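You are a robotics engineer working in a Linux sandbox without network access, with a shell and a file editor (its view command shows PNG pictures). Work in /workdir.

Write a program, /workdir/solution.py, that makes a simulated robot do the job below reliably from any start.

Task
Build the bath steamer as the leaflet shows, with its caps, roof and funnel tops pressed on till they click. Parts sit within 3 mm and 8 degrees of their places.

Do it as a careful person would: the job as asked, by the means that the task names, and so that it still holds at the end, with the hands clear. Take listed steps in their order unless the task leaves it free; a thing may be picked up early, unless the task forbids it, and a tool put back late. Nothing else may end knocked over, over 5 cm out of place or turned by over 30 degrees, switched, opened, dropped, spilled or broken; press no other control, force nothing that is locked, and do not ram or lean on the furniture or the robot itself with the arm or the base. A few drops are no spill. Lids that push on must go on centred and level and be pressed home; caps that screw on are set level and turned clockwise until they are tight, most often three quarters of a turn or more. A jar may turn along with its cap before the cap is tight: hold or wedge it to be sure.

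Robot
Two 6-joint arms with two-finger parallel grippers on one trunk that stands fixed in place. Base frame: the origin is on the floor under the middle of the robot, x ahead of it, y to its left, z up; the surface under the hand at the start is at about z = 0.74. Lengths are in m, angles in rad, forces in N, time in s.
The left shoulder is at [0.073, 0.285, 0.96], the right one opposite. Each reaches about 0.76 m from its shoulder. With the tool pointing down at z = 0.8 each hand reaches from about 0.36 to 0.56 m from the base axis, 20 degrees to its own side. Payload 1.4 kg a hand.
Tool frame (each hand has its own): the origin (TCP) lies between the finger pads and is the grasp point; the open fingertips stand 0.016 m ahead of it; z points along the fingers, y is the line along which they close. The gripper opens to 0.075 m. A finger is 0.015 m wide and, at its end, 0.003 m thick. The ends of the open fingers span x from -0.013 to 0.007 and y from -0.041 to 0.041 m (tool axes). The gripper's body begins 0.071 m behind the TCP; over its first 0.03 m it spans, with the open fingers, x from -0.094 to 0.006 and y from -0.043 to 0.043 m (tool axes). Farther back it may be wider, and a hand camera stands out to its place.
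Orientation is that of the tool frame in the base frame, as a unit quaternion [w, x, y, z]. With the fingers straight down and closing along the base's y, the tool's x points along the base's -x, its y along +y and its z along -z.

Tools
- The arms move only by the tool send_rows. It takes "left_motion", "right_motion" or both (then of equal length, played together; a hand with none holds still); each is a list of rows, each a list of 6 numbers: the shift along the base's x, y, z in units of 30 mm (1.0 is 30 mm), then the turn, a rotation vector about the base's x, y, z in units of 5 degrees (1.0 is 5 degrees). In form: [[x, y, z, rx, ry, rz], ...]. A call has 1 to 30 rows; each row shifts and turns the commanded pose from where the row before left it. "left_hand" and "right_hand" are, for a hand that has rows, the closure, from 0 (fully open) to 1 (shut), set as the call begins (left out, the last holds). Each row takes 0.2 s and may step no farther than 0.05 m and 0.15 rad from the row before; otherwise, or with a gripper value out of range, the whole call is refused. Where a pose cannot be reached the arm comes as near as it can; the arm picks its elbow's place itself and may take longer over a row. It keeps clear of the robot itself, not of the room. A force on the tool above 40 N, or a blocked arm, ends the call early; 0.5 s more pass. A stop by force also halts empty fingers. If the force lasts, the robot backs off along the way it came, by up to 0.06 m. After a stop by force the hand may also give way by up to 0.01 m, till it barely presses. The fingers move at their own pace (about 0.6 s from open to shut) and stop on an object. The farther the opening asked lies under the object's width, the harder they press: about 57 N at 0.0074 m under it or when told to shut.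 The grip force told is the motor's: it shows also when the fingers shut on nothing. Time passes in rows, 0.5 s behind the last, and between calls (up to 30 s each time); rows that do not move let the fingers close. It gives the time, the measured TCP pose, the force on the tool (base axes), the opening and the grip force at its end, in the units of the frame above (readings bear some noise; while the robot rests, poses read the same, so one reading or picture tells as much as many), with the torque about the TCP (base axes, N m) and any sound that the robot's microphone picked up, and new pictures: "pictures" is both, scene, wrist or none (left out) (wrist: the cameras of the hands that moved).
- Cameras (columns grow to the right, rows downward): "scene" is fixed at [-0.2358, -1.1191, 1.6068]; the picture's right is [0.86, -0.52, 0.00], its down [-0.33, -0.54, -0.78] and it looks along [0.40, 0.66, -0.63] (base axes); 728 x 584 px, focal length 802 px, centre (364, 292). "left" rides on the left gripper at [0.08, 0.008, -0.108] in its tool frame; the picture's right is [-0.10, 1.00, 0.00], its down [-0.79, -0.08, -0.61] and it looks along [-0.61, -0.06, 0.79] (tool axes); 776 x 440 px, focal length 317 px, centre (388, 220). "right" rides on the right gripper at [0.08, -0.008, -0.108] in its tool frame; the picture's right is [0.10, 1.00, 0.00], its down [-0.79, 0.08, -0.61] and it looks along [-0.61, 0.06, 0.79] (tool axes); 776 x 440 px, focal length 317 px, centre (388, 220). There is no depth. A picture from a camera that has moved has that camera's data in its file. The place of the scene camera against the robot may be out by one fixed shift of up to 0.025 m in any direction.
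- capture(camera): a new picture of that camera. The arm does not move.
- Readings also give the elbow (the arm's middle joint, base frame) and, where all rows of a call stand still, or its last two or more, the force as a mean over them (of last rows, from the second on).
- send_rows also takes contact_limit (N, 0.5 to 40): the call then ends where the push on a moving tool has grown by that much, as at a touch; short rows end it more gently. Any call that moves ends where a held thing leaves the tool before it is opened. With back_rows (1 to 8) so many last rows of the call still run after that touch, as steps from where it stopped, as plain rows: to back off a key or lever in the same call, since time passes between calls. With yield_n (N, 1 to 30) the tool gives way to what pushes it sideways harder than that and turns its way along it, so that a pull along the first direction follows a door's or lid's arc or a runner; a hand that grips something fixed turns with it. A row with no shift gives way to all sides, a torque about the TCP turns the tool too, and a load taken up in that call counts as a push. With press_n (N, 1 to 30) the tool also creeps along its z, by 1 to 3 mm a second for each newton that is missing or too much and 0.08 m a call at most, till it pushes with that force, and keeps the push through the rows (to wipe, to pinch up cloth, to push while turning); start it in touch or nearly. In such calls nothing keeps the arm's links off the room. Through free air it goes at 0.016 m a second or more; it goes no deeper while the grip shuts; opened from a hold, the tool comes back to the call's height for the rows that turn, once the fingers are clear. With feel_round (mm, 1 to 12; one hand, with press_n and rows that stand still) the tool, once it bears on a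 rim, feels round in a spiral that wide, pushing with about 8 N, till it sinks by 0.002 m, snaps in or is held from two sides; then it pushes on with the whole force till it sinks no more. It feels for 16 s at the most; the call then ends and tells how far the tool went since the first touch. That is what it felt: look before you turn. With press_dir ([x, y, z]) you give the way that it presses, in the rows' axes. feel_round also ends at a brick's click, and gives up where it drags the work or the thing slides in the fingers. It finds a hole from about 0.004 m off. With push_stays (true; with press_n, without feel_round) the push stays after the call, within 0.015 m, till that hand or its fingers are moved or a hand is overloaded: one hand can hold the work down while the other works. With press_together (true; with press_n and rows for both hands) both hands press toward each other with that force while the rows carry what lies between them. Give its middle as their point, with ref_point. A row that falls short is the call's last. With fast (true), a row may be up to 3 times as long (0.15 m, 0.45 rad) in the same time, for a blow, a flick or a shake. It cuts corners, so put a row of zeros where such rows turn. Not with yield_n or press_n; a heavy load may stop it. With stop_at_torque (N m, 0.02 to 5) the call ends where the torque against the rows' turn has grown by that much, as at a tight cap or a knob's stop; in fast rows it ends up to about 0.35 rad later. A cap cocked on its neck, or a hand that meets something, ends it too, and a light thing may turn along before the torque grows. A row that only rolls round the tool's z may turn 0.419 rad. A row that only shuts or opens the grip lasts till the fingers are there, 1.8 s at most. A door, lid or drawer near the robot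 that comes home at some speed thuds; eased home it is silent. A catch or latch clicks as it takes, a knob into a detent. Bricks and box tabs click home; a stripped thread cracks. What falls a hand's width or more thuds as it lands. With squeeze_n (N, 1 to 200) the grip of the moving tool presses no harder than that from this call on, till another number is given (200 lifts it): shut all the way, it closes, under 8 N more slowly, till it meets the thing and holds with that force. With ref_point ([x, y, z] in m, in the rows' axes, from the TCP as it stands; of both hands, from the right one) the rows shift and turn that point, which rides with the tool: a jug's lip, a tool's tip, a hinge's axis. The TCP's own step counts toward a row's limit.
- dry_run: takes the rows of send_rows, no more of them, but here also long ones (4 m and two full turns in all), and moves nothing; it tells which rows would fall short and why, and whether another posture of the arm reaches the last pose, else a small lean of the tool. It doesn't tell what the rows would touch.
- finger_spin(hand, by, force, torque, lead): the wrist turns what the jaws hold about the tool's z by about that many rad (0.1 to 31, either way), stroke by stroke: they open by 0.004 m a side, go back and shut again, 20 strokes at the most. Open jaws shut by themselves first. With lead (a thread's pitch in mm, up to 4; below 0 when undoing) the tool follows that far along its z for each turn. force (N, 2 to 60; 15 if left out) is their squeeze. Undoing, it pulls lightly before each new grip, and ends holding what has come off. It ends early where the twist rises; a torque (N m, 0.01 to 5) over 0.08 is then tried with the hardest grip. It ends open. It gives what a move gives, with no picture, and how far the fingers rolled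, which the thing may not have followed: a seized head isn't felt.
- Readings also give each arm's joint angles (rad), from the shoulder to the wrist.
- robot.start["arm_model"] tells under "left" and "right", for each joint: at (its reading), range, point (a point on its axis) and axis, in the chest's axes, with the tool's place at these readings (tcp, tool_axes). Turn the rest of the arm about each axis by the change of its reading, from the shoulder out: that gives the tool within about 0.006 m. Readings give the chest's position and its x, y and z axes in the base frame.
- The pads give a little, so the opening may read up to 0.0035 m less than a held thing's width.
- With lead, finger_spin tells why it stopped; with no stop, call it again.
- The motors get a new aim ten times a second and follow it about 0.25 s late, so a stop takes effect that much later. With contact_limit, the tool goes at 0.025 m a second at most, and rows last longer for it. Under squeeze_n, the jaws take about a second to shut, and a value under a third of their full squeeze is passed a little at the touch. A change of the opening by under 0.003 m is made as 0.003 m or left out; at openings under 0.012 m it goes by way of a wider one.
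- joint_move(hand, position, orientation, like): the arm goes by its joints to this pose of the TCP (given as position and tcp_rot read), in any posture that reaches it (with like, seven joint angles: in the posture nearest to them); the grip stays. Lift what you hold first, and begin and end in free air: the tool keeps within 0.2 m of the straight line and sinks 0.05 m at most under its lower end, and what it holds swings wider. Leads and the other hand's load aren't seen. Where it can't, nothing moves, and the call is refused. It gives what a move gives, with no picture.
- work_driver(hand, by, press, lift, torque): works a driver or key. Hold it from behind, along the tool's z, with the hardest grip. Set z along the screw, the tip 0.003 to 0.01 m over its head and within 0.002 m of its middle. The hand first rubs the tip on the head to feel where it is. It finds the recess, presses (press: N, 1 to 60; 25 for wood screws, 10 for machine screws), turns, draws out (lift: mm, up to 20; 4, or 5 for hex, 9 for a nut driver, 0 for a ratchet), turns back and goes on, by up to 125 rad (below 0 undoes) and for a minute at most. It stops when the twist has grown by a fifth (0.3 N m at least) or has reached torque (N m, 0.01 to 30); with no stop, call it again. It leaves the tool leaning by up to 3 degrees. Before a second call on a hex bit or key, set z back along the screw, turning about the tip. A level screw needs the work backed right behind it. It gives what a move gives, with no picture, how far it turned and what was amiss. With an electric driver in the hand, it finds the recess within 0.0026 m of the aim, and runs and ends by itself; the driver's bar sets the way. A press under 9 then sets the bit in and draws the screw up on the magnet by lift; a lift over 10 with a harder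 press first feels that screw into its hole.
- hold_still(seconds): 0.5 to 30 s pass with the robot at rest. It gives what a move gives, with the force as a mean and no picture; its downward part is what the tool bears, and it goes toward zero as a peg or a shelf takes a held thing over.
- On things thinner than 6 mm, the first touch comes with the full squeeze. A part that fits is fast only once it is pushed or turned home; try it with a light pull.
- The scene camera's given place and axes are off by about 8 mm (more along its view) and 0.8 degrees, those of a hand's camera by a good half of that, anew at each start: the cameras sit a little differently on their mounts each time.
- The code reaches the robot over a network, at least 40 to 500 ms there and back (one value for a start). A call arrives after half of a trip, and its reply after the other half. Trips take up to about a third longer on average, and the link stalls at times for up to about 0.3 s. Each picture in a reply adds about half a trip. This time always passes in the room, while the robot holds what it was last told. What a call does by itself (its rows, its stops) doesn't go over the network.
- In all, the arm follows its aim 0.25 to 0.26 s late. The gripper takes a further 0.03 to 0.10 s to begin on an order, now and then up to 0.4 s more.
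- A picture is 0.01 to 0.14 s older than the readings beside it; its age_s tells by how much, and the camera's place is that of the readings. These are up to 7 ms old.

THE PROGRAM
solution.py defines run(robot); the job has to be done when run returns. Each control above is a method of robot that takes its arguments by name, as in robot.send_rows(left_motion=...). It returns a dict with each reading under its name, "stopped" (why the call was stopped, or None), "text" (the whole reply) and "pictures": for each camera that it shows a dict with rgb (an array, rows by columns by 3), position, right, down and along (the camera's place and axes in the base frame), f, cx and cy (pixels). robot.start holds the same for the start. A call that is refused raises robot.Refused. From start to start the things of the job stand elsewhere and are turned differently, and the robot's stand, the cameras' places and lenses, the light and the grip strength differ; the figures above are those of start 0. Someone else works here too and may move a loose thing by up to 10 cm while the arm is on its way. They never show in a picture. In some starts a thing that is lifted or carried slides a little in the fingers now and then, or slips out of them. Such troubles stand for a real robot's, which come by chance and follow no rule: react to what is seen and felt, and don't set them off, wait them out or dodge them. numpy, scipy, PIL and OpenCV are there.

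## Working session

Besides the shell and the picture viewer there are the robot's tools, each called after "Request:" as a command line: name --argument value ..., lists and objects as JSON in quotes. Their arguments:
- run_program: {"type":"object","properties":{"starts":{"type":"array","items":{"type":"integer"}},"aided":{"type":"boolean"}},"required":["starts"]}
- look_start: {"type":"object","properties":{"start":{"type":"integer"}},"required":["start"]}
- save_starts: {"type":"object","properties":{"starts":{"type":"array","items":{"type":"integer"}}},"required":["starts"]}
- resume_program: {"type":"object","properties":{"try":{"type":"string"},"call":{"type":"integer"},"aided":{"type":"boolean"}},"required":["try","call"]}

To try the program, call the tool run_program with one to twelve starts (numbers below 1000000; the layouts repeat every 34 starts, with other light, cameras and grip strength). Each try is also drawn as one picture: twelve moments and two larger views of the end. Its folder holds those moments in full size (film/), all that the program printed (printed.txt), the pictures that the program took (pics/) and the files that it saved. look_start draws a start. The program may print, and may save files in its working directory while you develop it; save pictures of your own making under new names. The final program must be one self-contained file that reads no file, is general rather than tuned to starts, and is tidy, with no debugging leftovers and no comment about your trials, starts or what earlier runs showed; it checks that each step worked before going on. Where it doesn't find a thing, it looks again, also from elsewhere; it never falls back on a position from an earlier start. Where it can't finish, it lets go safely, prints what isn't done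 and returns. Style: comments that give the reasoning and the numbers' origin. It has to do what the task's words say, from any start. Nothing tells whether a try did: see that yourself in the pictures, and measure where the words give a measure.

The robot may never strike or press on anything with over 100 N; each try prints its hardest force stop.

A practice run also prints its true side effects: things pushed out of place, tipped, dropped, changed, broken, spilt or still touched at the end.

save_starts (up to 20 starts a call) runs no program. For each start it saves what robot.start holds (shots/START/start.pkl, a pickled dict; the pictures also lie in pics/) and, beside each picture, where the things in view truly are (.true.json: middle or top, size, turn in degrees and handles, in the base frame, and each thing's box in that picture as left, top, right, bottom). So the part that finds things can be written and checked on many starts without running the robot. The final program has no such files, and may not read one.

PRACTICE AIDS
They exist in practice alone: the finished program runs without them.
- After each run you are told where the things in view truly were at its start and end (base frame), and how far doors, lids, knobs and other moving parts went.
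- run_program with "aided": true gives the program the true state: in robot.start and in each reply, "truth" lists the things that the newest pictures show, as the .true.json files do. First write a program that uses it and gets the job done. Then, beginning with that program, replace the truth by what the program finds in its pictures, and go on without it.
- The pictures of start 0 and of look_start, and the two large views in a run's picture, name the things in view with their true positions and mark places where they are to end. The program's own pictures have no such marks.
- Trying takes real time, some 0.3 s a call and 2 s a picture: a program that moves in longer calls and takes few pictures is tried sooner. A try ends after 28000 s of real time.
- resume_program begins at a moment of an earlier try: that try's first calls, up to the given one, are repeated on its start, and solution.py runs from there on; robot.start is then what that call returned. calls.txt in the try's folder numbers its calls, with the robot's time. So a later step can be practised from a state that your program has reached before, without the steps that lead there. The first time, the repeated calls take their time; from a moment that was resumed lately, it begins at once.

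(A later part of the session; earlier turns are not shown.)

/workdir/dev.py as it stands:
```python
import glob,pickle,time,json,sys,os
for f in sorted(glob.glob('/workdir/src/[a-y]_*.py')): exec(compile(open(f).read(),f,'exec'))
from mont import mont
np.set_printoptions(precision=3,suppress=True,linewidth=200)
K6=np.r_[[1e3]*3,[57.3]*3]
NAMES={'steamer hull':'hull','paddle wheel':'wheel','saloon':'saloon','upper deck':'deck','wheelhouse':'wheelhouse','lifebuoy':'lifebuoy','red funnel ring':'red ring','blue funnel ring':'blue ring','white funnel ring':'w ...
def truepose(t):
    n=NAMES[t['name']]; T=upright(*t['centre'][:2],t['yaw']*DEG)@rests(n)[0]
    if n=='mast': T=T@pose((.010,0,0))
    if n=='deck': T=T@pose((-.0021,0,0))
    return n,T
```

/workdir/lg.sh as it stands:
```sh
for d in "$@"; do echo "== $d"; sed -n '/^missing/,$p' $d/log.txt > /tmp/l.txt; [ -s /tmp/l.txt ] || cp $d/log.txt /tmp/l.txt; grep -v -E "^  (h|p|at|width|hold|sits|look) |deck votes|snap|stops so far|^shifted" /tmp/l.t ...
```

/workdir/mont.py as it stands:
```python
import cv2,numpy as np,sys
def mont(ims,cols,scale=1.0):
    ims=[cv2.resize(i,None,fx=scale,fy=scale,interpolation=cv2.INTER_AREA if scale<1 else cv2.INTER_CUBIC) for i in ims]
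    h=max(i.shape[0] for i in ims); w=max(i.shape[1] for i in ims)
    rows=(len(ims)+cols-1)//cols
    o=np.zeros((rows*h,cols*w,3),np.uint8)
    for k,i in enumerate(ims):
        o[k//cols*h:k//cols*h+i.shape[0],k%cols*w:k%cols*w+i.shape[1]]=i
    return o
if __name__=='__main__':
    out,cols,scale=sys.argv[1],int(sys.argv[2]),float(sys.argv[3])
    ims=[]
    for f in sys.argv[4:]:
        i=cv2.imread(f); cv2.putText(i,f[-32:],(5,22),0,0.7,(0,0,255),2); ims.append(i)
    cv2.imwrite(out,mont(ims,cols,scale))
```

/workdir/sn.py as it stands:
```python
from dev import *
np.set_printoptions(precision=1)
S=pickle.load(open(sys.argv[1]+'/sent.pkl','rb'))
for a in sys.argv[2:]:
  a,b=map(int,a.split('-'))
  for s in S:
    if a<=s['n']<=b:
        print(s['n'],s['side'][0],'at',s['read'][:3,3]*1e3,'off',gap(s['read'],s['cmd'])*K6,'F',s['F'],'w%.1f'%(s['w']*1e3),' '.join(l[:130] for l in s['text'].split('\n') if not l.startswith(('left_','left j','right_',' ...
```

Request:
run_program --starts '[9,10,11,12,13,14,15,16,17,21,38,39]'

```text
start 9: the program ran to its end; ended at 1123 s after 574 calls; force stops 0; side effects: none; picture: runs/023_start9/film.png
truly, at the start (base frame, m): steamer hull middle [0.397, -0.253, 0.806], turned -91.0 degrees; paddle wheel middle [0.296, 0.057, 0.766], turned -176.0 degrees; saloon middle [0.492, 0.062, 0.755], turned -43.0 degrees; upper deck middle [0.331, 0.244, 0.753], turned -76.0 degrees; wheelhouse middle [0.249, -0.399, 0.757], turned -35.0 degrees; lifebuoy middle [0.311, -0.205, 0.745], turned -89.0 degrees; red funnel ring middle [0.399, -0.564, 0.748], turned -178.0 degrees; blue funnel ring middle [0.317, -0.535, 0.748], turned 161.0 degrees; white funnel ring middle [0.209, -0.54, 0.748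], turned -137.0 degrees; white funnel ring middle [0.405, -0.517, 0.748], turned 69.0 degrees; blue funnel ring middle [0.507, -0.196, 0.748], turned -68.0 degrees; red funnel ring middle [0.57, -0.465, 0.748], turned -118.0 degrees; toy captain middle [0.22, -0.643, 0.763], turned 83.0 degrees; toy sailor middle [0.292, -0.153, 0.763], turned 106.0 degrees; mast middle [0.323, -0.464, 0.788], turned 77.0 degrees; bearing cap middle [0.225, 0.132, 0.746], turned 45.0 degrees
truly, at the end (base frame, m): steamer hull middle [0.407, -0.252, 0.806], turned -89.0 degrees; paddle wheel middle [0.405, -0.101, 0.78], turned -89.0 degrees; saloon middle [0.407, -0.223, 0.791], turned 90.0 degrees; upper deck middle [0.406, -0.227, 0.819], turned -89.0 degrees; wheelhouse middle [0.407, -0.29, 0.832], turned -177.0 degrees; blue funnel ring middle [0.406, -0.199, 0.855], turned -94.0 degrees; toy captain middle [0.386, -0.345, 0.799], turned -148.0 degrees; toy sailor middle [0.432, -0.344, 0.799], turned -1.0 degrees; mast middle [0.409, -0.375, 0.824], turned -90.0 degrees; bearing cap middle [0.367, -0.102, 0.792], turned 116.0 degrees; bearing cap middle [0.443, -0.101, 0.792], turned -46.0 degrees; wheelhouse roof middle [0.407, -0.29, 0.851], turned 142.0 degrees; funnel top middle [0.406, -0.199, 0.872], turned -103.0 degrees

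start 10: the program ran to its end; ended at 1311 s after 711 calls; force stops 0; side effects: none; picture: runs/023_start10/film.png
truly, at the start (base frame, m): steamer hull middle [0.563, -0.098, 0.806], turned 41.0 degrees; paddle wheel middle [0.481, 0.292, 0.766], turned 137.0 degrees; saloon middle [0.67, 0.223, 0.755], turned -176.0 degrees; upper deck middle [0.436, 0.166, 0.753], turned 178.0 degrees; wheelhouse middle [0.434, 0.091, 0.757], turned -143.0 degrees; lifebuoy middle [0.423, -0.283, 0.745], turned -24.0 degrees; red funnel ring middle [0.367, -0.095, 0.748], turned -71.0 degrees; blue funnel ring middle [0.647, -0.445, 0.748], turned 53.0 degrees; white funnel ring middle [0.679, -0.303, 0.748], turned -126.0 degrees; white funnel ring middle [0.352, -0.188, 0.748], turned -128.0 degrees; blue funnel ring middle [0.351, -0.267, 0.748], turned 26.0 degrees; red funnel ring middle [0.421, -0.426, 0.748], turned -29.0 degrees; toy captain middle [0.332, 0.083, 0.763], turned -21.0 degrees; toy sailor middle [0.496, -0.545, 0.763], turned 55.0 degrees; mast middle [0.389, -0.354, 0.788], turned 50.0 degrees; bearing cap middle [0.393, 0.237, 0.746], turned -162.0 degrees
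truly, at the end (base frame, m): steamer hull middle [0.453, -0.007, 0.806], turned 71.0 degrees; saloon middle [0.444, -0.033, 0.791], turned -109.0 degrees; upper deck middle [0.445, -0.031, 0.819], turned 73.0 degrees; wheelhouse middle [0.463, 0.029, 0.832], turned -64.0 degrees; white funnel ring middle [0.451, -0.01, 0.839], turned -60.0 degrees; toy captain middle [0.504, 0.073, 0.799], turned 56.0 degrees; toy sailor middle [0.461, 0.088, 0.799], turned -11.0 degrees; mast middle [0.493, 0.109, 0.824], turned 72.0 degrees; bearing cap middle [0.369, -0.138, 0.792], turned -82.0 degrees; wheelhouse roof middle [0.463, 0.029, 0.851], turned 166.0 degrees

start 11: the program ran to its end; ended at 1004 s after 508 calls; force stops 0; side effects: none; picture: runs/023_start11/film.png
truly, at the start (base frame, m): steamer hull middle [0.403, -0.158, 0.806], turned -90.0 degrees; paddle wheel middle [0.386, 0.251, 0.766], turned 135.0 degrees; saloon middle [0.704, 0.091, 0.755], turned -153.0 degrees; upper deck middle [0.271, 0.108, 0.753], turned -79.0 degrees; wheelhouse middle [0.507, -0.294, 0.757], turned -141.0 degrees; lifebuoy middle [0.526, 0.018, 0.745], turned 109.0 degrees; red funnel ring middle [0.209, -0.089, 0.748], turned 154.0 degrees; blue funnel ring middle [0.216, -0.577, 0.748], turned 169.0 degrees; white funnel ring middle [0.553, -0.089, 0.748], turned -92.0 degrees; white funnel ring middle [0.36, -0.36, 0.748], turned -104.0 degrees; blue funnel ring middle [0.321, -0.074, 0.748], turned -90.0 degrees; red funnel ring middle [0.369, -0.438, 0.748], turned 87.0 degrees; toy captain middle [0.265, -0.133, 0.763], turned 42.0 degrees; toy sailor middle [0.539, -0.199, 0.763], turned -33.0 degrees; mast middle [0.441, -0.449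, 0.788], turned 135.0 degrees; bearing cap middle [0.289, 0.248, 0.746], turned 65.0 degrees
truly, at the end (base frame, m): steamer hull middle [0.404, -0.158, 0.806], turned -90.0 degrees; paddle wheel middle [0.404, -0.008, 0.78], turned 90.0 degrees; saloon middle [0.405, -0.13, 0.791], turned -90.0 degrees; upper deck middle [0.404, -0.133, 0.819], turned -89.0 degrees; wheelhouse middle [0.406, -0.196, 0.832], turned -125.0 degrees; lifebuoy middle [0.404, -0.066, 0.82], turned 10.0 degrees; red funnel ring middle [0.404, -0.155, 0.855], turned 38.0 degrees; blue funnel ring middle [0.405, -0.155, 0.823], turned -7.0 degrees; white funnel ring middle [0.404, -0.155, 0.839], turned -164.0 degrees; white funnel ring middle [0.404, -0.105, 0.839], turned 173.0 degrees; blue funnel ring middle [0.404, -0.106, 0.855], turned 156.0 degrees; red funnel ring middle [0.404, -0.105, 0.823], turned -75.0 degrees; toy captain middle [0.382, -0.25, 0.799], turned -38.0 degrees; toy sailor middle [0.428, -0.251, 0.799], turned -157.0 degrees; mast middle [0.405, -0.28, 0.824], turned -90.0 degrees; bearing cap middle [0.365, -0.007, 0.792], turned 75.0 degrees

start 12: the program ran to its end; ended at 1057 s after 520 calls; force stops 0; side effects: none; picture: runs/023_start12/film.png
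truly, at the start (base frame, m): steamer hull middle [0.404, -0.191, 0.806], turned -90.0 degrees; paddle wheel middle [0.326, 0.128, 0.766], turned -143.0 degrees; saloon middle [0.369, 0.277, 0.755], turned -2.0 degrees; upper deck middle [0.499, 0.082, 0.753], turned -90.0 degrees; wheelhouse middle [0.526, -0.194, 0.757], turned 141.0 degrees; lifebuoy middle [0.499, -0.095, 0.745], turned -108.0 degrees; red funnel ring middle [0.519, -0.485, 0.748], turned 35.0 degrees; blue funnel ring middle [0.267, -0.601, 0.748], turned 66.0 degrees; white funnel ring middle [0.35, -0.422, 0.748], turned 99.0 degrees; white funnel ring middle [0.291, -0.26, 0.748], turned -74.0 degrees; blue funnel ring middle [0.308, -0.489, 0.748], turned -124.0 degrees; red funnel ring middle [0.418, -0.489, 0.748], turned -161.0 degrees; toy captain middle [0.198, -0.104, 0.763], turned -64.0 degrees; toy sailor middle [0.491, -0.413, 0.763], turned 166.0 degrees; mast middle [0.561, -0.259, 0.788], turned -116.0 degrees; bearing cap middle [0.226, 0.042, 0.746], turned -101.0 degrees
truly, at the end (base frame, m): steamer hull middle [0.404, -0.191, 0.806], turned -91.0 degrees; saloon middle [0.404, -0.163, 0.791], turned -90.0 degrees; upper deck middle [0.404, -0.166, 0.819], turned -90.0 degrees; wheelhouse middle [0.403, -0.228, 0.832], turned -50.0 degrees; blue funnel ring middle [0.404, -0.188, 0.823], turned -99.0 degrees; white funnel ring middle [0.404, -0.187, 0.839], turned 21.0 degrees; white funnel ring middle [0.404, -0.137, 0.839], turned -120.0 degrees; blue funnel ring middle [0.405, -0.138, 0.855], turned 13.0 degrees; red funnel ring middle [0.404, -0.187, 0.855], turned -64.0 degrees; toy captain middle [0.38, -0.283, 0.799], turned 86.0 degrees; toy sailor middle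 [0.426, -0.282, 0.799], turned -83.0 degrees; mast middle [0.403, -0.314, 0.824], turned -91.0 degrees; wheelhouse roof middle [0.403, -0.228, 0.851], turned 132.0 degrees; funnel top middle [0.405, -0.138, 0.872], turned -159.0 degrees; funnel top middle [0.404, -0.188, 0.872], turned -6.0 degrees

start 13: the program ran to its end; ended at 974 s after 484 calls; force stops 0; side effects: none; picture: runs/023_start13/film.png
truly, at the start (base frame, m): steamer hull middle [0.412, -0.157, 0.806], turned -92.0 degrees; paddle wheel middle [0.435, 0.245, 0.766], turned 78.0 degrees; saloon middle [0.555, 0.068, 0.755], turned 86.0 degrees; upper deck middle [0.345, 0.116, 0.753], turned -159.0 degrees; wheelhouse middle [0.479, 0.072, 0.757], turned -135.0 degrees; lifebuoy middle [0.271, -0.07, 0.745], turned -38.0 degrees; red funnel ring middle [0.424, -0.526, 0.748], turned 50.0 degrees; blue funnel ring middle [0.557, -0.202, 0.748], turned 27.0 degrees; white funnel ring middle [0.294, -0.582, 0.748], turned 80.0 degrees; white funnel ring middle [0.506, -0.363, 0.748], turned 113.0 degrees; blue funnel ring middle [0.274, -0.133, 0.748], turned 31.0 degrees; red funnel ring middle [0.259, -0.433, 0.748], turned 67.0 degrees; toy captain middle [0.332, -0.438, 0.763], turned -127.0 degrees; toy sailor middle [0.231, -0.232, 0.763], turned -107.0 degrees; mast middle [0.588, -0.334, 0.788], turned 57.0 degrees; bearing cap middle [0.479, 0.143, 0.746], turned -63.0 degrees
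truly, at the end (base frame, m): steamer hull middle [0.412, -0.157, 0.806], turned -92.0 degrees; paddle wheel middle [0.418, -0.006, 0.78], turned 88.0 degrees; saloon middle [0.413, -0.13, 0.791], turned 88.0 degrees; upper deck middle [0.414, -0.132, 0.819], turned -93.0 degrees; wheelhouse middle [0.411, -0.195, 0.832], turned -85.0 degrees; lifebuoy middle [0.417, -0.065, 0.82], turned 35.0 degrees; red funnel ring middle [0.413, -0.154, 0.855], turned 25.0 degrees; blue funnel ring middle [0.414, -0.104, 0.855], turned -56.0 degrees; white funnel ring middle [0.412, -0.154, 0.839], turned 161.0 degrees; white funnel ring middle [0.415, -0.104, 0.839], turned 47.0 degrees; blue funnel ring middle [0.412, -0.154, 0.823], turned 132.0 degrees; red funnel ring middle [0.415, -0.104, 0.823], turned -95.0 degrees; toy captain middle [0.386, -0.249, 0.799], turned -77.0 degrees; toy sailor middle [0.432, -0.251, 0.799], turned -28.0 degrees; mast middle [0.408, -0.28, 0.824], turned -91.0 degrees; bearing cap middle [0.38, -0.005, 0.792], turned -143.0 degrees

start 14: the program ran to its end; ended at 792 s after 389 calls; force stops 0; side effects: none; picture: runs/023_start14/film.png
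truly, at the start (base frame, m): steamer hull middle [0.405, -0.052, 0.806], turned -94.0 degrees; paddle wheel middle [0.371, 0.379, 0.766], turned -33.0 degrees; saloon middle [0.527, 0.191, 0.755], turned 101.0 degrees; upper deck middle [0.323, 0.233, 0.753], turned -150.0 degrees; wheelhouse middle [0.25, -0.21, 0.757], turned -65.0 degrees; lifebuoy middle [0.277, 0.003, 0.745], turned -99.0 degrees; red funnel ring middle [0.464, -0.268, 0.748], turned -9.0 degrees; blue funnel ring middle [0.277, -0.13, 0.748], turned 136.0 degrees; white funnel ring middle [0.465, -0.389, 0.748], turned 42.0 degrees; white funnel ring middle [0.518, -0.364, 0.748], turned -90.0 degrees; blue funnel ring middle [0.537, -0.083, 0.748], turned -140.0 degrees; red funnel ring middle [0.271, -0.508, 0.748], turned -17.0 degrees; toy captain middle [0.512, -0.225, 0.763], turned -128.0 degrees; toy sailor middle [0.256, -0.376, 0.763], turned -84.0 degrees; mast middle [0.322, -0.365, 0.788], turned 85.0 degrees; bearing cap middle [0.44, 0.285, 0.746], turned 90.0 degrees
truly, at the end (base frame, m): steamer hull middle [0.405, -0.052, 0.806], turned -94.0 degrees; paddle wheel middle [0.417, 0.098, 0.78], turned -94.0 degrees; saloon middle [0.407, -0.024, 0.791], turned 86.0 degrees; upper deck middle [0.407, -0.028, 0.819], turned -94.0 degrees; wheelhouse middle [0.402, -0.092, 0.832], turned -101.0 degrees; lifebuoy middle [0.277, 0.003, 0.745], turned -99.0 degrees; red funnel ring middle [0.41, 0.001, 0.823], turned -90.0 degrees; blue funnel ring middle [0.406, -0.05, 0.823], turned -126.0 degrees; white funnel ring middle [0.406, -0.049, 0.839], turned -23.0 degrees; white funnel ring middle [0.41, 0.001, 0.839], turned 24.0 degrees; blue funnel ring middle [0.408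, 0.001, 0.855], turned 133.0 degrees; red funnel ring middle [0.406, -0.049, 0.855], turned -87.0 degrees; toy captain middle [0.512, -0.225, 0.763], turned -128.0 degrees; toy sailor middle [0.256, -0.376, 0.763], turned -84.0 degrees; mast middle [0.322, -0.365, 0.788], turned 85.0 degrees; bearing cap middle [0.378, 0.101, 0.792], turned -179.0 degrees
Not done: roof, mast, lifebuoy, sailor, captain

start 15: the program ran to its end; ended at 1097 s after 538 calls; force stops 0; side effects: none; picture: runs/023_start15/film.png
truly, at the start (base frame, m): steamer hull middle [0.468, -0.147, 0.806], turned -94.0 degrees; paddle wheel middle [0.5, 0.096, 0.766], turned -93.0 degrees; saloon middle [0.469, 0.247, 0.755], turned 161.0 degrees; upper deck middle [0.267, 0.239, 0.753], turned -87.0 degrees; wheelhouse middle [0.317, -0.04, 0.757], turned 129.0 degrees; lifebuoy middle [0.312, -0.117, 0.745], turned -92.0 degrees; red funnel ring middle [0.331, -0.514, 0.748], turned 51.0 degrees; blue funnel ring middle [0.338, -0.437, 0.748], turned 120.0 degrees; white funnel ring middle [0.333, -0.22, 0.748], turned 87.0 degrees; white funnel ring middle [0.592, -0.449, 0.748], turned 162.0 degrees; blue funnel ring middle [0.584, -0.185, 0.748], turned -99.0 degrees; red funnel ring middle [0.273, -0.197, 0.748], turned -44.0 degrees; toy captain middle [0.464, -0.432, 0.763], turned 81.0 degrees; toy sailor middle [0.466, -0.497, 0.763], turned 65.0 degrees; mast middle [0.377, -0.378, 0.788], turned -145.0 degrees; bearing cap middle [0.305, 0.104, 0.746], turned -11.0 degrees
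truly, at the end (base frame, m): steamer hull middle [0.467, -0.147, 0.806], turned -95.0 degrees; paddle wheel middle [0.482, 0.004, 0.78], turned -95.0 degrees; saloon middle [0.47, -0.119, 0.791], turned -97.0 degrees; upper deck middle [0.47, -0.122, 0.819], turned -95.0 degrees; wheelhouse middle [0.465, -0.185, 0.832], turned -93.0 degrees; lifebuoy middle [0.476, -0.056, 0.82], turned -117.0 degrees; red funnel ring middle [0.468, -0.143, 0.855], turned -176.0 degrees; white funnel ring middle [0.472, -0.093, 0.839], turned -26.0 degrees; white funnel ring middle [0.468, -0.144, 0.839], turned 171.0 degrees; blue funnel ring middle [0.472, -0.093, 0.855], turned -154.0 degrees; red funnel ring middle [0.472, -0.094, 0.823], turned 47.0 degrees; toy captain middle [0.436, -0.237, 0.799], turned 153.0 degrees; toy sailor middle [0.482, -0.241, 0.799], turned 59.0 degrees; mast middle [0.456, -0.27, 0.824], turned -95.0 degrees; bearing cap middle [0.519, 0.0, 0.792], turned 108.0 degrees; bearing cap middle [0.444, 0.007, 0.792], turned -172.0 degrees

start 16: the program ran to its end; ended at 1046 s after 587 calls; force stops 0; side effects: none; picture: runs/023_start16/film.png
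truly, at the start (base frame, m): steamer hull middle [0.378, -0.199, 0.806], turned -92.0 degrees; paddle wheel middle [0.63, 0.162, 0.766], turned 13.0 degrees; saloon middle [0.485, 0.192, 0.755], turned -84.0 degrees; upper deck middle [0.314, 0.19, 0.753], turned -23.0 degrees; wheelhouse middle [0.225, -0.039, 0.757], turned -68.0 degrees; lifebuoy middle [0.38, 0.072, 0.745], turned -120.0 degrees; red funnel ring middle [0.22, -0.434, 0.748], turned -74.0 degrees; blue funnel ring middle [0.312, -0.537, 0.748], turned -91.0 degrees; white funnel ring middle [0.475, -0.345, 0.748], turned 127.0 degrees; white funnel ring middle [0.566, -0.397, 0.748], turned -96.0 degrees; blue funnel ring middle [0.208, -0.358, 0.748], turned -74.0 degrees; red funnel ring middle [0.525, -0.256, 0.748], turned 152.0 degrees; toy captain middle [0.277, -0.313, 0.763], turned -88.0 degrees; toy sailor middle [0.364, -0.512, 0.763], turned -60.0 degrees; mast middle [0.435, -0.569, 0.788], turned 28.0 degrees; bearing cap middle [0.318, 0.029, 0.746], turned -37.0 degrees
truly, at the end (base frame, m): steamer hull middle [0.38, -0.199, 0.806], turned -92.0 degrees; paddle wheel middle [0.386, -0.049, 0.78], turned -92.0 degrees; saloon middle [0.382, -0.172, 0.791], turned -92.0 degrees; upper deck middle [0.381, -0.174, 0.819], turned -91.0 degrees; wheelhouse middle [0.38, -0.237, 0.832], turned 148.0 degrees; lifebuoy middle [0.382, -0.107, 0.82], turned 16.0 degrees; white funnel ring middle [0.382, -0.147, 0.839], turned -37.0 degrees; white funnel ring middle [0.381, -0.196, 0.839], turned -167.0 degrees; blue funnel ring middle [0.383, -0.146, 0.855], turned 118.0 degrees; red funnel ring middle [0.383, -0.147, 0.823], turned 6.0 degrees; toy captain middle [0.354, -0.291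, 0.799], turned -56.0 degrees; toy sailor middle [0.401, -0.292, 0.799], turned 80.0 degrees; mast middle [0.376, -0.323, 0.824], turned -90.0 degrees; bearing cap middle [0.424, -0.05, 0.792], turned -173.0 degrees; wheelhouse roof middle [0.38, -0.237, 0.851], turned 12.0 degrees; funnel top middle [0.382, -0.146, 0.872], turned -118.0 degrees

start 17: the program ran to its end; ended at 916 s after 481 calls; force stops 0; side effects: none; picture: runs/023_start17/film.png
truly, at the start (base frame, m): steamer hull middle [0.402, -0.071, 0.806], turned -89.0 degrees; paddle wheel middle [0.421, 0.228, 0.766], turned 38.0 degrees; saloon middle [0.57, 0.153, 0.755], turned -115.0 degrees; upper deck middle [0.244, 0.055, 0.753], turned -94.0 degrees; wheelhouse middle [0.293, -0.164, 0.757], turned -93.0 degrees; lifebuoy middle [0.44, -0.313, 0.745], turned 101.0 degrees; red funnel ring middle [0.195, -0.441, 0.748], turned 130.0 degrees; blue funnel ring middle [0.225, -0.175, 0.748], turned 94.0 degrees; white funnel ring middle [0.501, -0.072, 0.748], turned 64.0 degrees; white funnel ring middle [0.511, -0.483, 0.748], turned -116.0 degrees; blue funnel ring middle [0.308, -0.563, 0.748], turned -33.0 degrees; red funnel ring middle [0.368, -0.3, 0.748], turned -97.0 degrees; toy captain middle [0.225, -0.119, 0.763], turned -25.0 degrees; toy sailor middle [0.375, -0.552, 0.763], turned -17.0 degrees; mast middle [0.387, -0.417, 0.788], turned -156.0 degrees; bearing cap middle [0.299, 0.267, 0.746], turned -19.0 degrees
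truly, at the end (base frame, m): steamer hull middle [0.401, -0.071, 0.806], turned -90.0 degrees; paddle wheel middle [0.401, 0.079, 0.78], turned -90.0 degrees; saloon middle [0.401, -0.043, 0.791], turned -90.0 degrees; white funnel ring middle [0.401, -0.018, 0.839], turned -44.0 degrees; bearing cap middle [0.438, 0.08, 0.792], turned 60.0 degrees; bearing cap middle [0.362, 0.079, 0.792], turned -155.0 degrees

start 21: the program ran to its end; ended at 378 s after 157 calls; force stops 0; side effects: none; picture: runs/023_start21/film.png
truly, at the start (base frame, m): steamer hull middle [0.476, -0.102, 0.806], turned -107.0 degrees; paddle wheel middle [0.607, 0.264, 0.766], turned 15.0 degrees; saloon middle [0.732, 0.291, 0.755], turned -101.0 degrees; upper deck middle [0.652, 0.042, 0.753], turned 98.0 degrees; wheelhouse middle [0.347, 0.401, 0.757], turned 72.0 degrees; lifebuoy middle [0.37, 0.106, 0.745], turned 160.0 degrees; red funnel ring middle [0.589, -0.319, 0.748], turned 171.0 degrees; blue funnel ring middle [0.33, -0.228, 0.748], turned 74.0 degrees; white funnel ring middle [0.403, -0.396, 0.748], turned 40.0 degrees; white funnel ring middle [0.43, -0.491, 0.748], turned -62.0 degrees; blue funnel ring middle [0.672, -0.098, 0.748], turned -158.0 degrees; red funnel ring middle [0.648, -0.191, 0.748], turned -79.0 degrees; toy captain middle [0.604, -0.165, 0.763], turned -6.0 degrees; toy sailor middle [0.48, -0.303, 0.763], turned -61.0 degrees; mast middle [0.342, -0.152, 0.788], turned 101.0 degrees; bearing cap middle [0.52, 0.296, 0.746], turned -162.0 degrees
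truly, at the end (base frame, m): steamer hull middle [0.473, -0.101, 0.806], turned -110.0 degrees; paddle wheel middle [0.523, 0.042, 0.78], turned 70.0 degrees; saloon middle [0.734, 0.291, 0.755], turned -102.0 degrees; upper deck middle [0.652, 0.042, 0.753], turned 98.0 degrees; wheelhouse middle [0.347, 0.401, 0.757], turned 72.0 degrees; lifebuoy middle [0.37, 0.106, 0.745], turned 160.0 degrees; red funnel ring middle [0.589, -0.319, 0.748], turned 171.0 degrees; blue funnel ring middle [0.33, -0.228, 0.748], turned 74.0 degrees; white funnel ring middle [0.403, -0.396, 0.748], turned 40.0 degrees; white funnel ring middle [0.43, -0.491, 0.748], turned -62.0 degrees; blue funnel ring middle [0.672, -0.098, 0.748], turned -158.0 degrees; red funnel ring middle [0.648, -0.191, 0.748], turned -79.0 degrees; toy captain middle [0.604, -0.165, 0.763], turned -6.0 degrees; toy sailor middle [0.48, -0.303, 0.763], turned -61.0 degrees; mast middle [0.342, -0.152, 0.788], turned 101.0 degrees; bearing cap middle [0.487, 0.054, 0.792], turned -89.0 degrees
Not done: saloon, deck, red ring, blue ring, white ring, white ring, blue ring, red ring, funnel top, funnel top, wheelhouse, roof, mast, lifebuoy, sailor, captain

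start 38: the program ran to its end; ended at 970 s after 490 calls; force stops 0; side effects: none; picture: runs/023_start38/film.png
truly, at the start (base frame, m): steamer hull middle [0.403, -0.058, 0.806], turned -90.0 degrees; paddle wheel middle [0.415, 0.198, 0.766], turned -12.0 degrees; saloon middle [0.545, 0.038, 0.755], turned 56.0 degrees; upper deck middle [0.309, 0.243, 0.753], turned -105.0 degrees; wheelhouse middle [0.241, -0.166, 0.757], turned -178.0 degrees; lifebuoy middle [0.313, -0.172, 0.745], turned 154.0 degrees; red funnel ring middle [0.595, -0.381, 0.748], turned 147.0 degrees; blue funnel ring middle [0.312, -0.265, 0.748], turned -8.0 degrees; white funnel ring middle [0.289, -0.095, 0.748], turned -49.0 degrees; white funnel ring middle [0.409, -0.322, 0.748], turned -26.0 degrees; blue funnel ring middle [0.305, -0.431, 0.748], turned 105.0 degrees; red funnel ring middle [0.234, -0.348, 0.748], turned 0.0 degrees; toy captain middle [0.506, -0.252, 0.763], turned -168.0 degrees; toy sailor middle [0.244, -0.228, 0.763], turned 48.0 degrees; mast middle [0.229, -0.398, 0.788], turned -151.0 degrees; bearing cap middle [0.531, 0.167, 0.746], turned -100.0 degrees
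truly, at the end (base frame, m): steamer hull middle [0.404, -0.057, 0.806], turned -90.0 degrees; upper deck middle [0.404, -0.032, 0.819], turned -90.0 degrees; wheelhouse middle [0.404, -0.096, 0.832], turned -128.0 degrees; blue funnel ring middle [0.404, -0.004, 0.855], turned 164.0 degrees; white funnel ring middle [0.404, -0.004, 0.839], turned 35.0 degrees; white funnel ring middle [0.404, -0.054, 0.839], turned -114.0 degrees; blue funnel ring middle [0.404, -0.054, 0.823], turned -92.0 degrees; toy sailor middle [0.426, -0.149, 0.799], turned 157.0 degrees; wheelhouse roof middle [0.404, -0.096, 0.851], turned 72.0 degrees; funnel top middle [0.404, -0.004, 0.872], turned -165.0 degrees

start 39: the program ran to its end; ended at 1377 s after 602 calls; force stops 0; side effects: none; picture: runs/023_start39/film.png
truly, at the start (base frame, m): steamer hull middle [0.473, -0.176, 0.806], turned 163.0 degrees; paddle wheel middle [0.424, 0.216, 0.766], turned -37.0 degrees; saloon middle [0.654, 0.167, 0.755], turned -107.0 degrees; upper deck middle [0.381, 0.043, 0.753], turned -69.0 degrees; wheelhouse middle [0.259, -0.172, 0.757], turned 102.0 degrees; lifebuoy middle [0.269, -0.428, 0.745], turned -9.0 degrees; red funnel ring middle [0.525, -0.41, 0.748], turned 89.0 degrees; blue funnel ring middle [0.536, -0.691, 0.748], turned 133.0 degrees; white funnel ring middle [0.315, -0.633, 0.748], turned 57.0 degrees; white funnel ring middle [0.629, -0.304, 0.748], turned 121.0 degrees; blue funnel ring middle [0.45, -0.443, 0.748], turned -3.0 degrees; red funnel ring middle [0.379, -0.68, 0.748], turned 125.0 degrees; toy captain middle [0.582, -0.528, 0.763], turned 168.0 degrees; toy sailor middle [0.269, -0.017, 0.763], turned 156.0 degrees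; mast middle [0.47, -0.403, 0.788], turned 175.0 degrees; bearing cap middle [0.554, -0.042, 0.746], turned -3.0 degrees
truly, at the end (base frame, m): steamer hull middle [0.442, -0.181, 0.806], turned 151.0 degrees; paddle wheel middle [0.574, -0.253, 0.78], turned -29.0 degrees; saloon middle [0.467, -0.195, 0.791], turned -29.0 degrees; upper deck middle [0.464, -0.193, 0.819], turned 152.0 degrees; wheelhouse middle [0.408, -0.163, 0.832], turned -49.0 degrees; lifebuoy middle [0.523, -0.225, 0.82], turned -54.0 degrees; red funnel ring middle [0.445, -0.183, 0.855], turned -169.0 degrees; blue funnel ring middle [0.488, -0.206, 0.855], turned 122.0 degrees; white funnel ring middle [0.489, -0.206, 0.839], turned -139.0 degrees; white funnel ring middle [0.445, -0.183, 0.839], turned 161.0 degrees; blue funnel ring middle [0.445, -0.182, 0.823], turned 164.0 degrees; red funnel ring middle [0.488, -0.207, 0.823], turned 106.0 degrees; toy captain middle [0.373, -0.116, 0.799], turned 133.0 degrees; toy sailor middle [0.351, -0.157, 0.799], turned 48.0 degrees; mast middle [0.326, -0.106, 0.824], turned -96.0 degrees; bearing cap middle [0.592, -0.221, 0.792], turned 8.0 degrees
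```

```bash
cd /workdir; sed -i 's/(h|p|at|width|hold|sits|look)/(h|p|at|width|hold|sits|look|resettle)/' lg.sh; N=50 ./lg.sh runs/023_start{14,21,39}
```

```text
== runs/023_start14
missing []
roof right 0.75 True call 354 [0, 0]
lost roof
TROUBLE 358 the roof isn't where it was
found roof 0.63 [ 213.3 -127.9  740. ] 1.00
roof right 0.69 True call 361 [0, 0]
lost roof
TROUBLE 364 the roof isn't where it was
found roof 0.64 [ 213.1 -127.8  740. ] 1.00
roof right 0.68 True call 367 [0, 0]
lost roof
TROUBLE 371 the roof isn't where it was
found roof 0.63 [ 212.9 -127.8  740. ] 1.00
roof right 0.68 True call 374 [0, 0]
lost roof
TROUBLE 377 the roof isn't where it was
found roof 0.64 [ 212.9 -127.8  740. ] 1.00
roof right 0.67 True call 380 [0, 0]
lost roof
TROUBLE 384 the roof isn't where it was
found roof 0.64 [ 212.8 -128.   740. ] 1.00
real 924.93 cpu 107.72 calls 389
== runs/023_start21
missing []
cap left 0.67 True call 65 [15, 15]
saloon None inf False call 89 
CLEAR None inf
FETCH 3.35
  press [ 3.   0.1 -4.6 -0.1 -0.9  0. ] [1.5 0.  1.7]
  slid [  1.5   1.6 -10.    0.1   0.6   0.5] [ 1.6  0.  -0.8]
lost saloon
found saloon 0.85 [748.  295.1 740. ] 1.00
saloon None inf False call 104 
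CLEAR None inf
FETCH 3.24
  press [ 2.7  0.9 -4.6 -0.1 -0.5  0. ] [-3.4 -0.3  2.1]
  slid [  0.3   1.5 -10.4  -0.2   0.1   0.1] [ 1.9  0.3 -1. ]
lost saloon
found saloon 0.85 [750.5 294.6 740. ] 1.00
saloon None inf False call 115 
CLEAR None inf
FETCH 3.39
  press [ 2.2 -0.1 -4.  -0.  -0.7  0.1] [-2.5  0.5  2.9]
  slid [ -0.7   0.  -13.2  -0.2   0.4   0.2] [ 2.1  0.6 -0.6]
lost saloon
found saloon 0.86 [731.9 291.8 740. ] 1.00
saloon None inf False call 134 
CLEAR None inf
FETCH 3.23
  press [ 2.1  1.2 -3.6 -0.1 -0.6  0. ] [ 1.2 -0.5  2.3]
  slid [ -0.    3.  -10.4  -0.5   0.4   0.2] [ 1.   0.  -1.4]
lost saloon
found saloon 0.85 [732.9 293.4 740. ] 1.00
saloon None inf False call 145 
CLEAR None inf
FETCH 3.36
  press [ 2.6  1.  -3.9 -0.1 -0.5  0. ] [-6.1  1.4  2.9]
  slid [  1.3   1.9 -10.1  -0.    0.6   0.1] [ 1.4  0.5 -1. ]
lost saloon
found saloon 0.83 [734.4 292.  740. ] 1.00
real 449.58 cpu 56.07 calls 157
== runs/023_start39
missing []
TOW wheel 3.21 1.41 [8, 8]
  press [ 0.   0.2 -0.1 -0.1  0.1 -0.1] [-0.9  0.9  2.3]
  slid [ 0.  -1.7 -0.2 -0.7  0.2  0.5] [ 0.6 -1.   2.8]
wheel left 3.47 False call 32 [6, 6]
lost wheel
found wheel 0.76 [338.1 170.8 765.8] 1.00
TROUBLE 37 the wheel isn't where it was
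wheel left 3.46 False call 38 [6, 6]
cap right 1.59 True call 102 [22, 22]
saloon None inf False call 126 
CLEAR None inf
FETCH 1.95
  press [ 0.5  0.2 -7.1 -0.  -0.1  0. ] [ 0.  -0.1  1. ]
  slid [ 5.3 -1.4 -7.  -0.2 -0.9  0.1] [ 2.7 -1.6  0.2]
lost saloon
found saloon 0.91 [568.3 193.7 740. ] 1.00
mast right 0.65 True call 426 [15, 15]
TURNED 60.00
inspect mast [ 0.5  0.5 -0.  -0.1 -0.  60.3] 0
mast right 0.84 True call 451 [15, 15]
TURNED 40.00
inspect mast [-0.1  0.2  0.1 -0.1  0.  40.6] 0
mast right 0.81 True call 476 [15, 15]
TURNED 116.00
inspect mast [ -0.3   0.3  -0.2  -0.    0.  113.1] 0
lifebuoy right 2.62 True call 505 [8, 8]
inspect lifebuoy [ 0.7 -0.5  1.1  1.1 -1.3 -0. ] 0
sailor right 0.61 True call 530 [8, 8]
inspect mast [ -0.2   0.2  -0.1  -0.1  -0.1 113.1] 0
inspect sailor [ 0.5 -0.4  0.2 -0.2  0.1  0. ] 0
captain right 3.36 False call 555 [28, 28]
captain right 0.67 True call 572 [0, 0]
inspect mast [  0.3   1.3  -0.4   0.1   0.1 113. ] 0
inspect sailor [ 0.7  0.   0.2 -0.7  0.6  0. ] 0
inspect captain [ 0.3  0.7  0.  -0.4  0.9  0. ] 0
real 1708.28 cpu 153.66 calls 602
```

```bash
cd /workdir && ls runs/023_start14/l03[56]* ; sed -n '/call 354/,/call 367/p' runs/023_start14/log.txt; ls runs/023_start39/l04[2-5]*; sed -n '/call 426/,/call 476/p' runs/023_start39/log.txt | grep -v "^  h "; python3 sn.py runs/023_start39 443-451; python3 mont.py /tmp/m.jpg 2 0.55 $(ls runs/023_start14/l03[56]* | sed -n '3,4p') $(ls runs/023_start39/l04[345]* | sed -n '2,5p')
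```

```text
runs/023_start14/l0354.jpg
runs/023_start14/l0355.jpg
runs/023_start14/l0356.jpg
runs/023_start14/l0357.jpg
runs/023_start14/l0358.jpg
runs/023_start14/l0359.jpg
runs/023_start14/l0360.jpg
runs/023_start14/l0361.jpg
runs/023_start14/l0362.jpg
runs/023_start14/l0363.jpg
runs/023_start14/l0364.jpg
runs/023_start14/l0365.jpg
runs/023_start14/l0366.jpg
runs/023_start14/l0367.jpg
runs/023_start14/l0368.jpg
runs/023_start14/l0369.jpg
roof right 0.75 True call 354 [0, 0]
  look 355 roof:0.47
  look 356 roof:0.47
  look 357 roof:0.03
lost roof
  look 358 roof:0.00
TROUBLE 358 the roof isn't where it was
found roof 0.63 [ 213.3 -127.9  740. ] 1.00
roof right 0.69 True call 361 [0, 0]
  look 362 lifebuoy:0.50
  look 363 roof:0.28
lost roof
  look 364 roof:0.28
TROUBLE 364 the roof isn't where it was
  look 365 lifebuoy:0.52
found roof 0.64 [ 213.1 -127.8  740. ] 1.00
roof right 0.68 True call 367 [0, 0]
runs/023_start39/l0426.jpg
runs/023_start39/l0427.jpg
runs/023_start39/l0428.jpg
runs/023_start39/l0435.jpg
runs/023_start39/l0436.jpg
runs/023_start39/l0448.jpg
runs/023_start39/l0449.jpg
runs/023_start39/l0450.jpg
runs/023_start39/l0451.jpg
runs/023_start39/l0452.jpg
runs/023_start39/l0453.jpg
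mast right 0.65 True call 426 [15, 15]
  at [-0.6  0.5  0.2  0.1  0.1 -0.3] [-1.8  0.6  1.9]
  width 18.60 19.60 [-0.8 -0.2  0.8]
  hold 0.77 [-0.7  0.  -0.5 -0.  -0.  -0. ]
  look 435 saloon:0.45 cap:0.00
  hold 0.72 [ 0.2  0.  -0.5 -0.   0.1  0.1]
  look 436 saloon:0.49
TURNED 60.00
  sits [ 0.6  0.2  0.3 -0.1 -0.  59.9] 0
  look 451 saloon:0.36 cap:0.00
inspect mast [ 0.5  0.5 -0.  -0.1 -0.  60.3] 0
mast right 0.84 True call 451 [15, 15]
  at [ 0.2  0.1  0.2 -0.2 -0.1 -0.3] [-0.5  0.   0.6]
  width 18.30 19.60 [ 0.3 -0.7  1.4]
  hold 0.76 [ 0.3  0.  -0.2 -0.  -0.  -0.2]
  look 460 saloon:0.42 cap:0.00
  hold 0.69 [ 0.2  0.  -0.3  0.   0.1  0.3]
  look 461 saloon:0.46
TURNED 40.00
  sits [ 0.1  0.5  0.1 -0.1  0.  40. ] 0
  look 476 saloon:0.33 lifebuoy:0.50 cap:0.00
inspect mast [-0.1  0.2  0.1 -0.1  0.  40.6] 0
mast right 0.81 True call 476 [15, 15]
443 r at [ 322.1 -116.7  810.6] off [ 0.8 -0.4  1.2 -0.1 -0.1 -0.3] F [-0.8  0.6  0.5] w18.6 
444 r at [ 322.1 -116.1  807.1] off [ 0.8  0.2  2.8 -0.1 -0.1 -0.3] F [-1.6 -0.9  8.6] w18.6 
445 r at [ 322.6 -116.2  807.7] off [ 1.3  0.1  1.   0.1 -0.1 -0.3] F [0.6 0.5 3. ] w18.6 
446 r at [ 322.6 -116.3  807.5] off [ 1.3 -0.   0.8  0.1 -0.1 -0.3] F [0.2 0.2 1.1] w24.6 
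447 r at [ 321.3 -116.7  851.6] off [-0.   0.3 -0.5 -0.1 -0.2 -0.3] F [ 0.7  0.6 -0.6] w24.6 
448 r at [ 322.1 -117.8  902.7] off [ 0.8 -0.  -0.8 -0.1 -0.  -0.3] F [ 1.3  0.6 -1.4] w24.6 
449 r at [ 293.3 -137.3  921.5] off [ 0.8  0.8  1.3  0.2 -0.1 -0.1] F [-0.5  0.   0.2] w74.7 
450 r at [ 324.2 -116.4  921.1] off [ 0.6  0.2  1.2  0.3 -0.  -0.3] F [0.2 1.  1.4] w74.7 
451 r at [ 327.6 -115.4  922. ] off [ 0.3  0.1  1.6  0.2 -0.1  0.2] F [-0.3 -0.2  0. ] w74.7 
```

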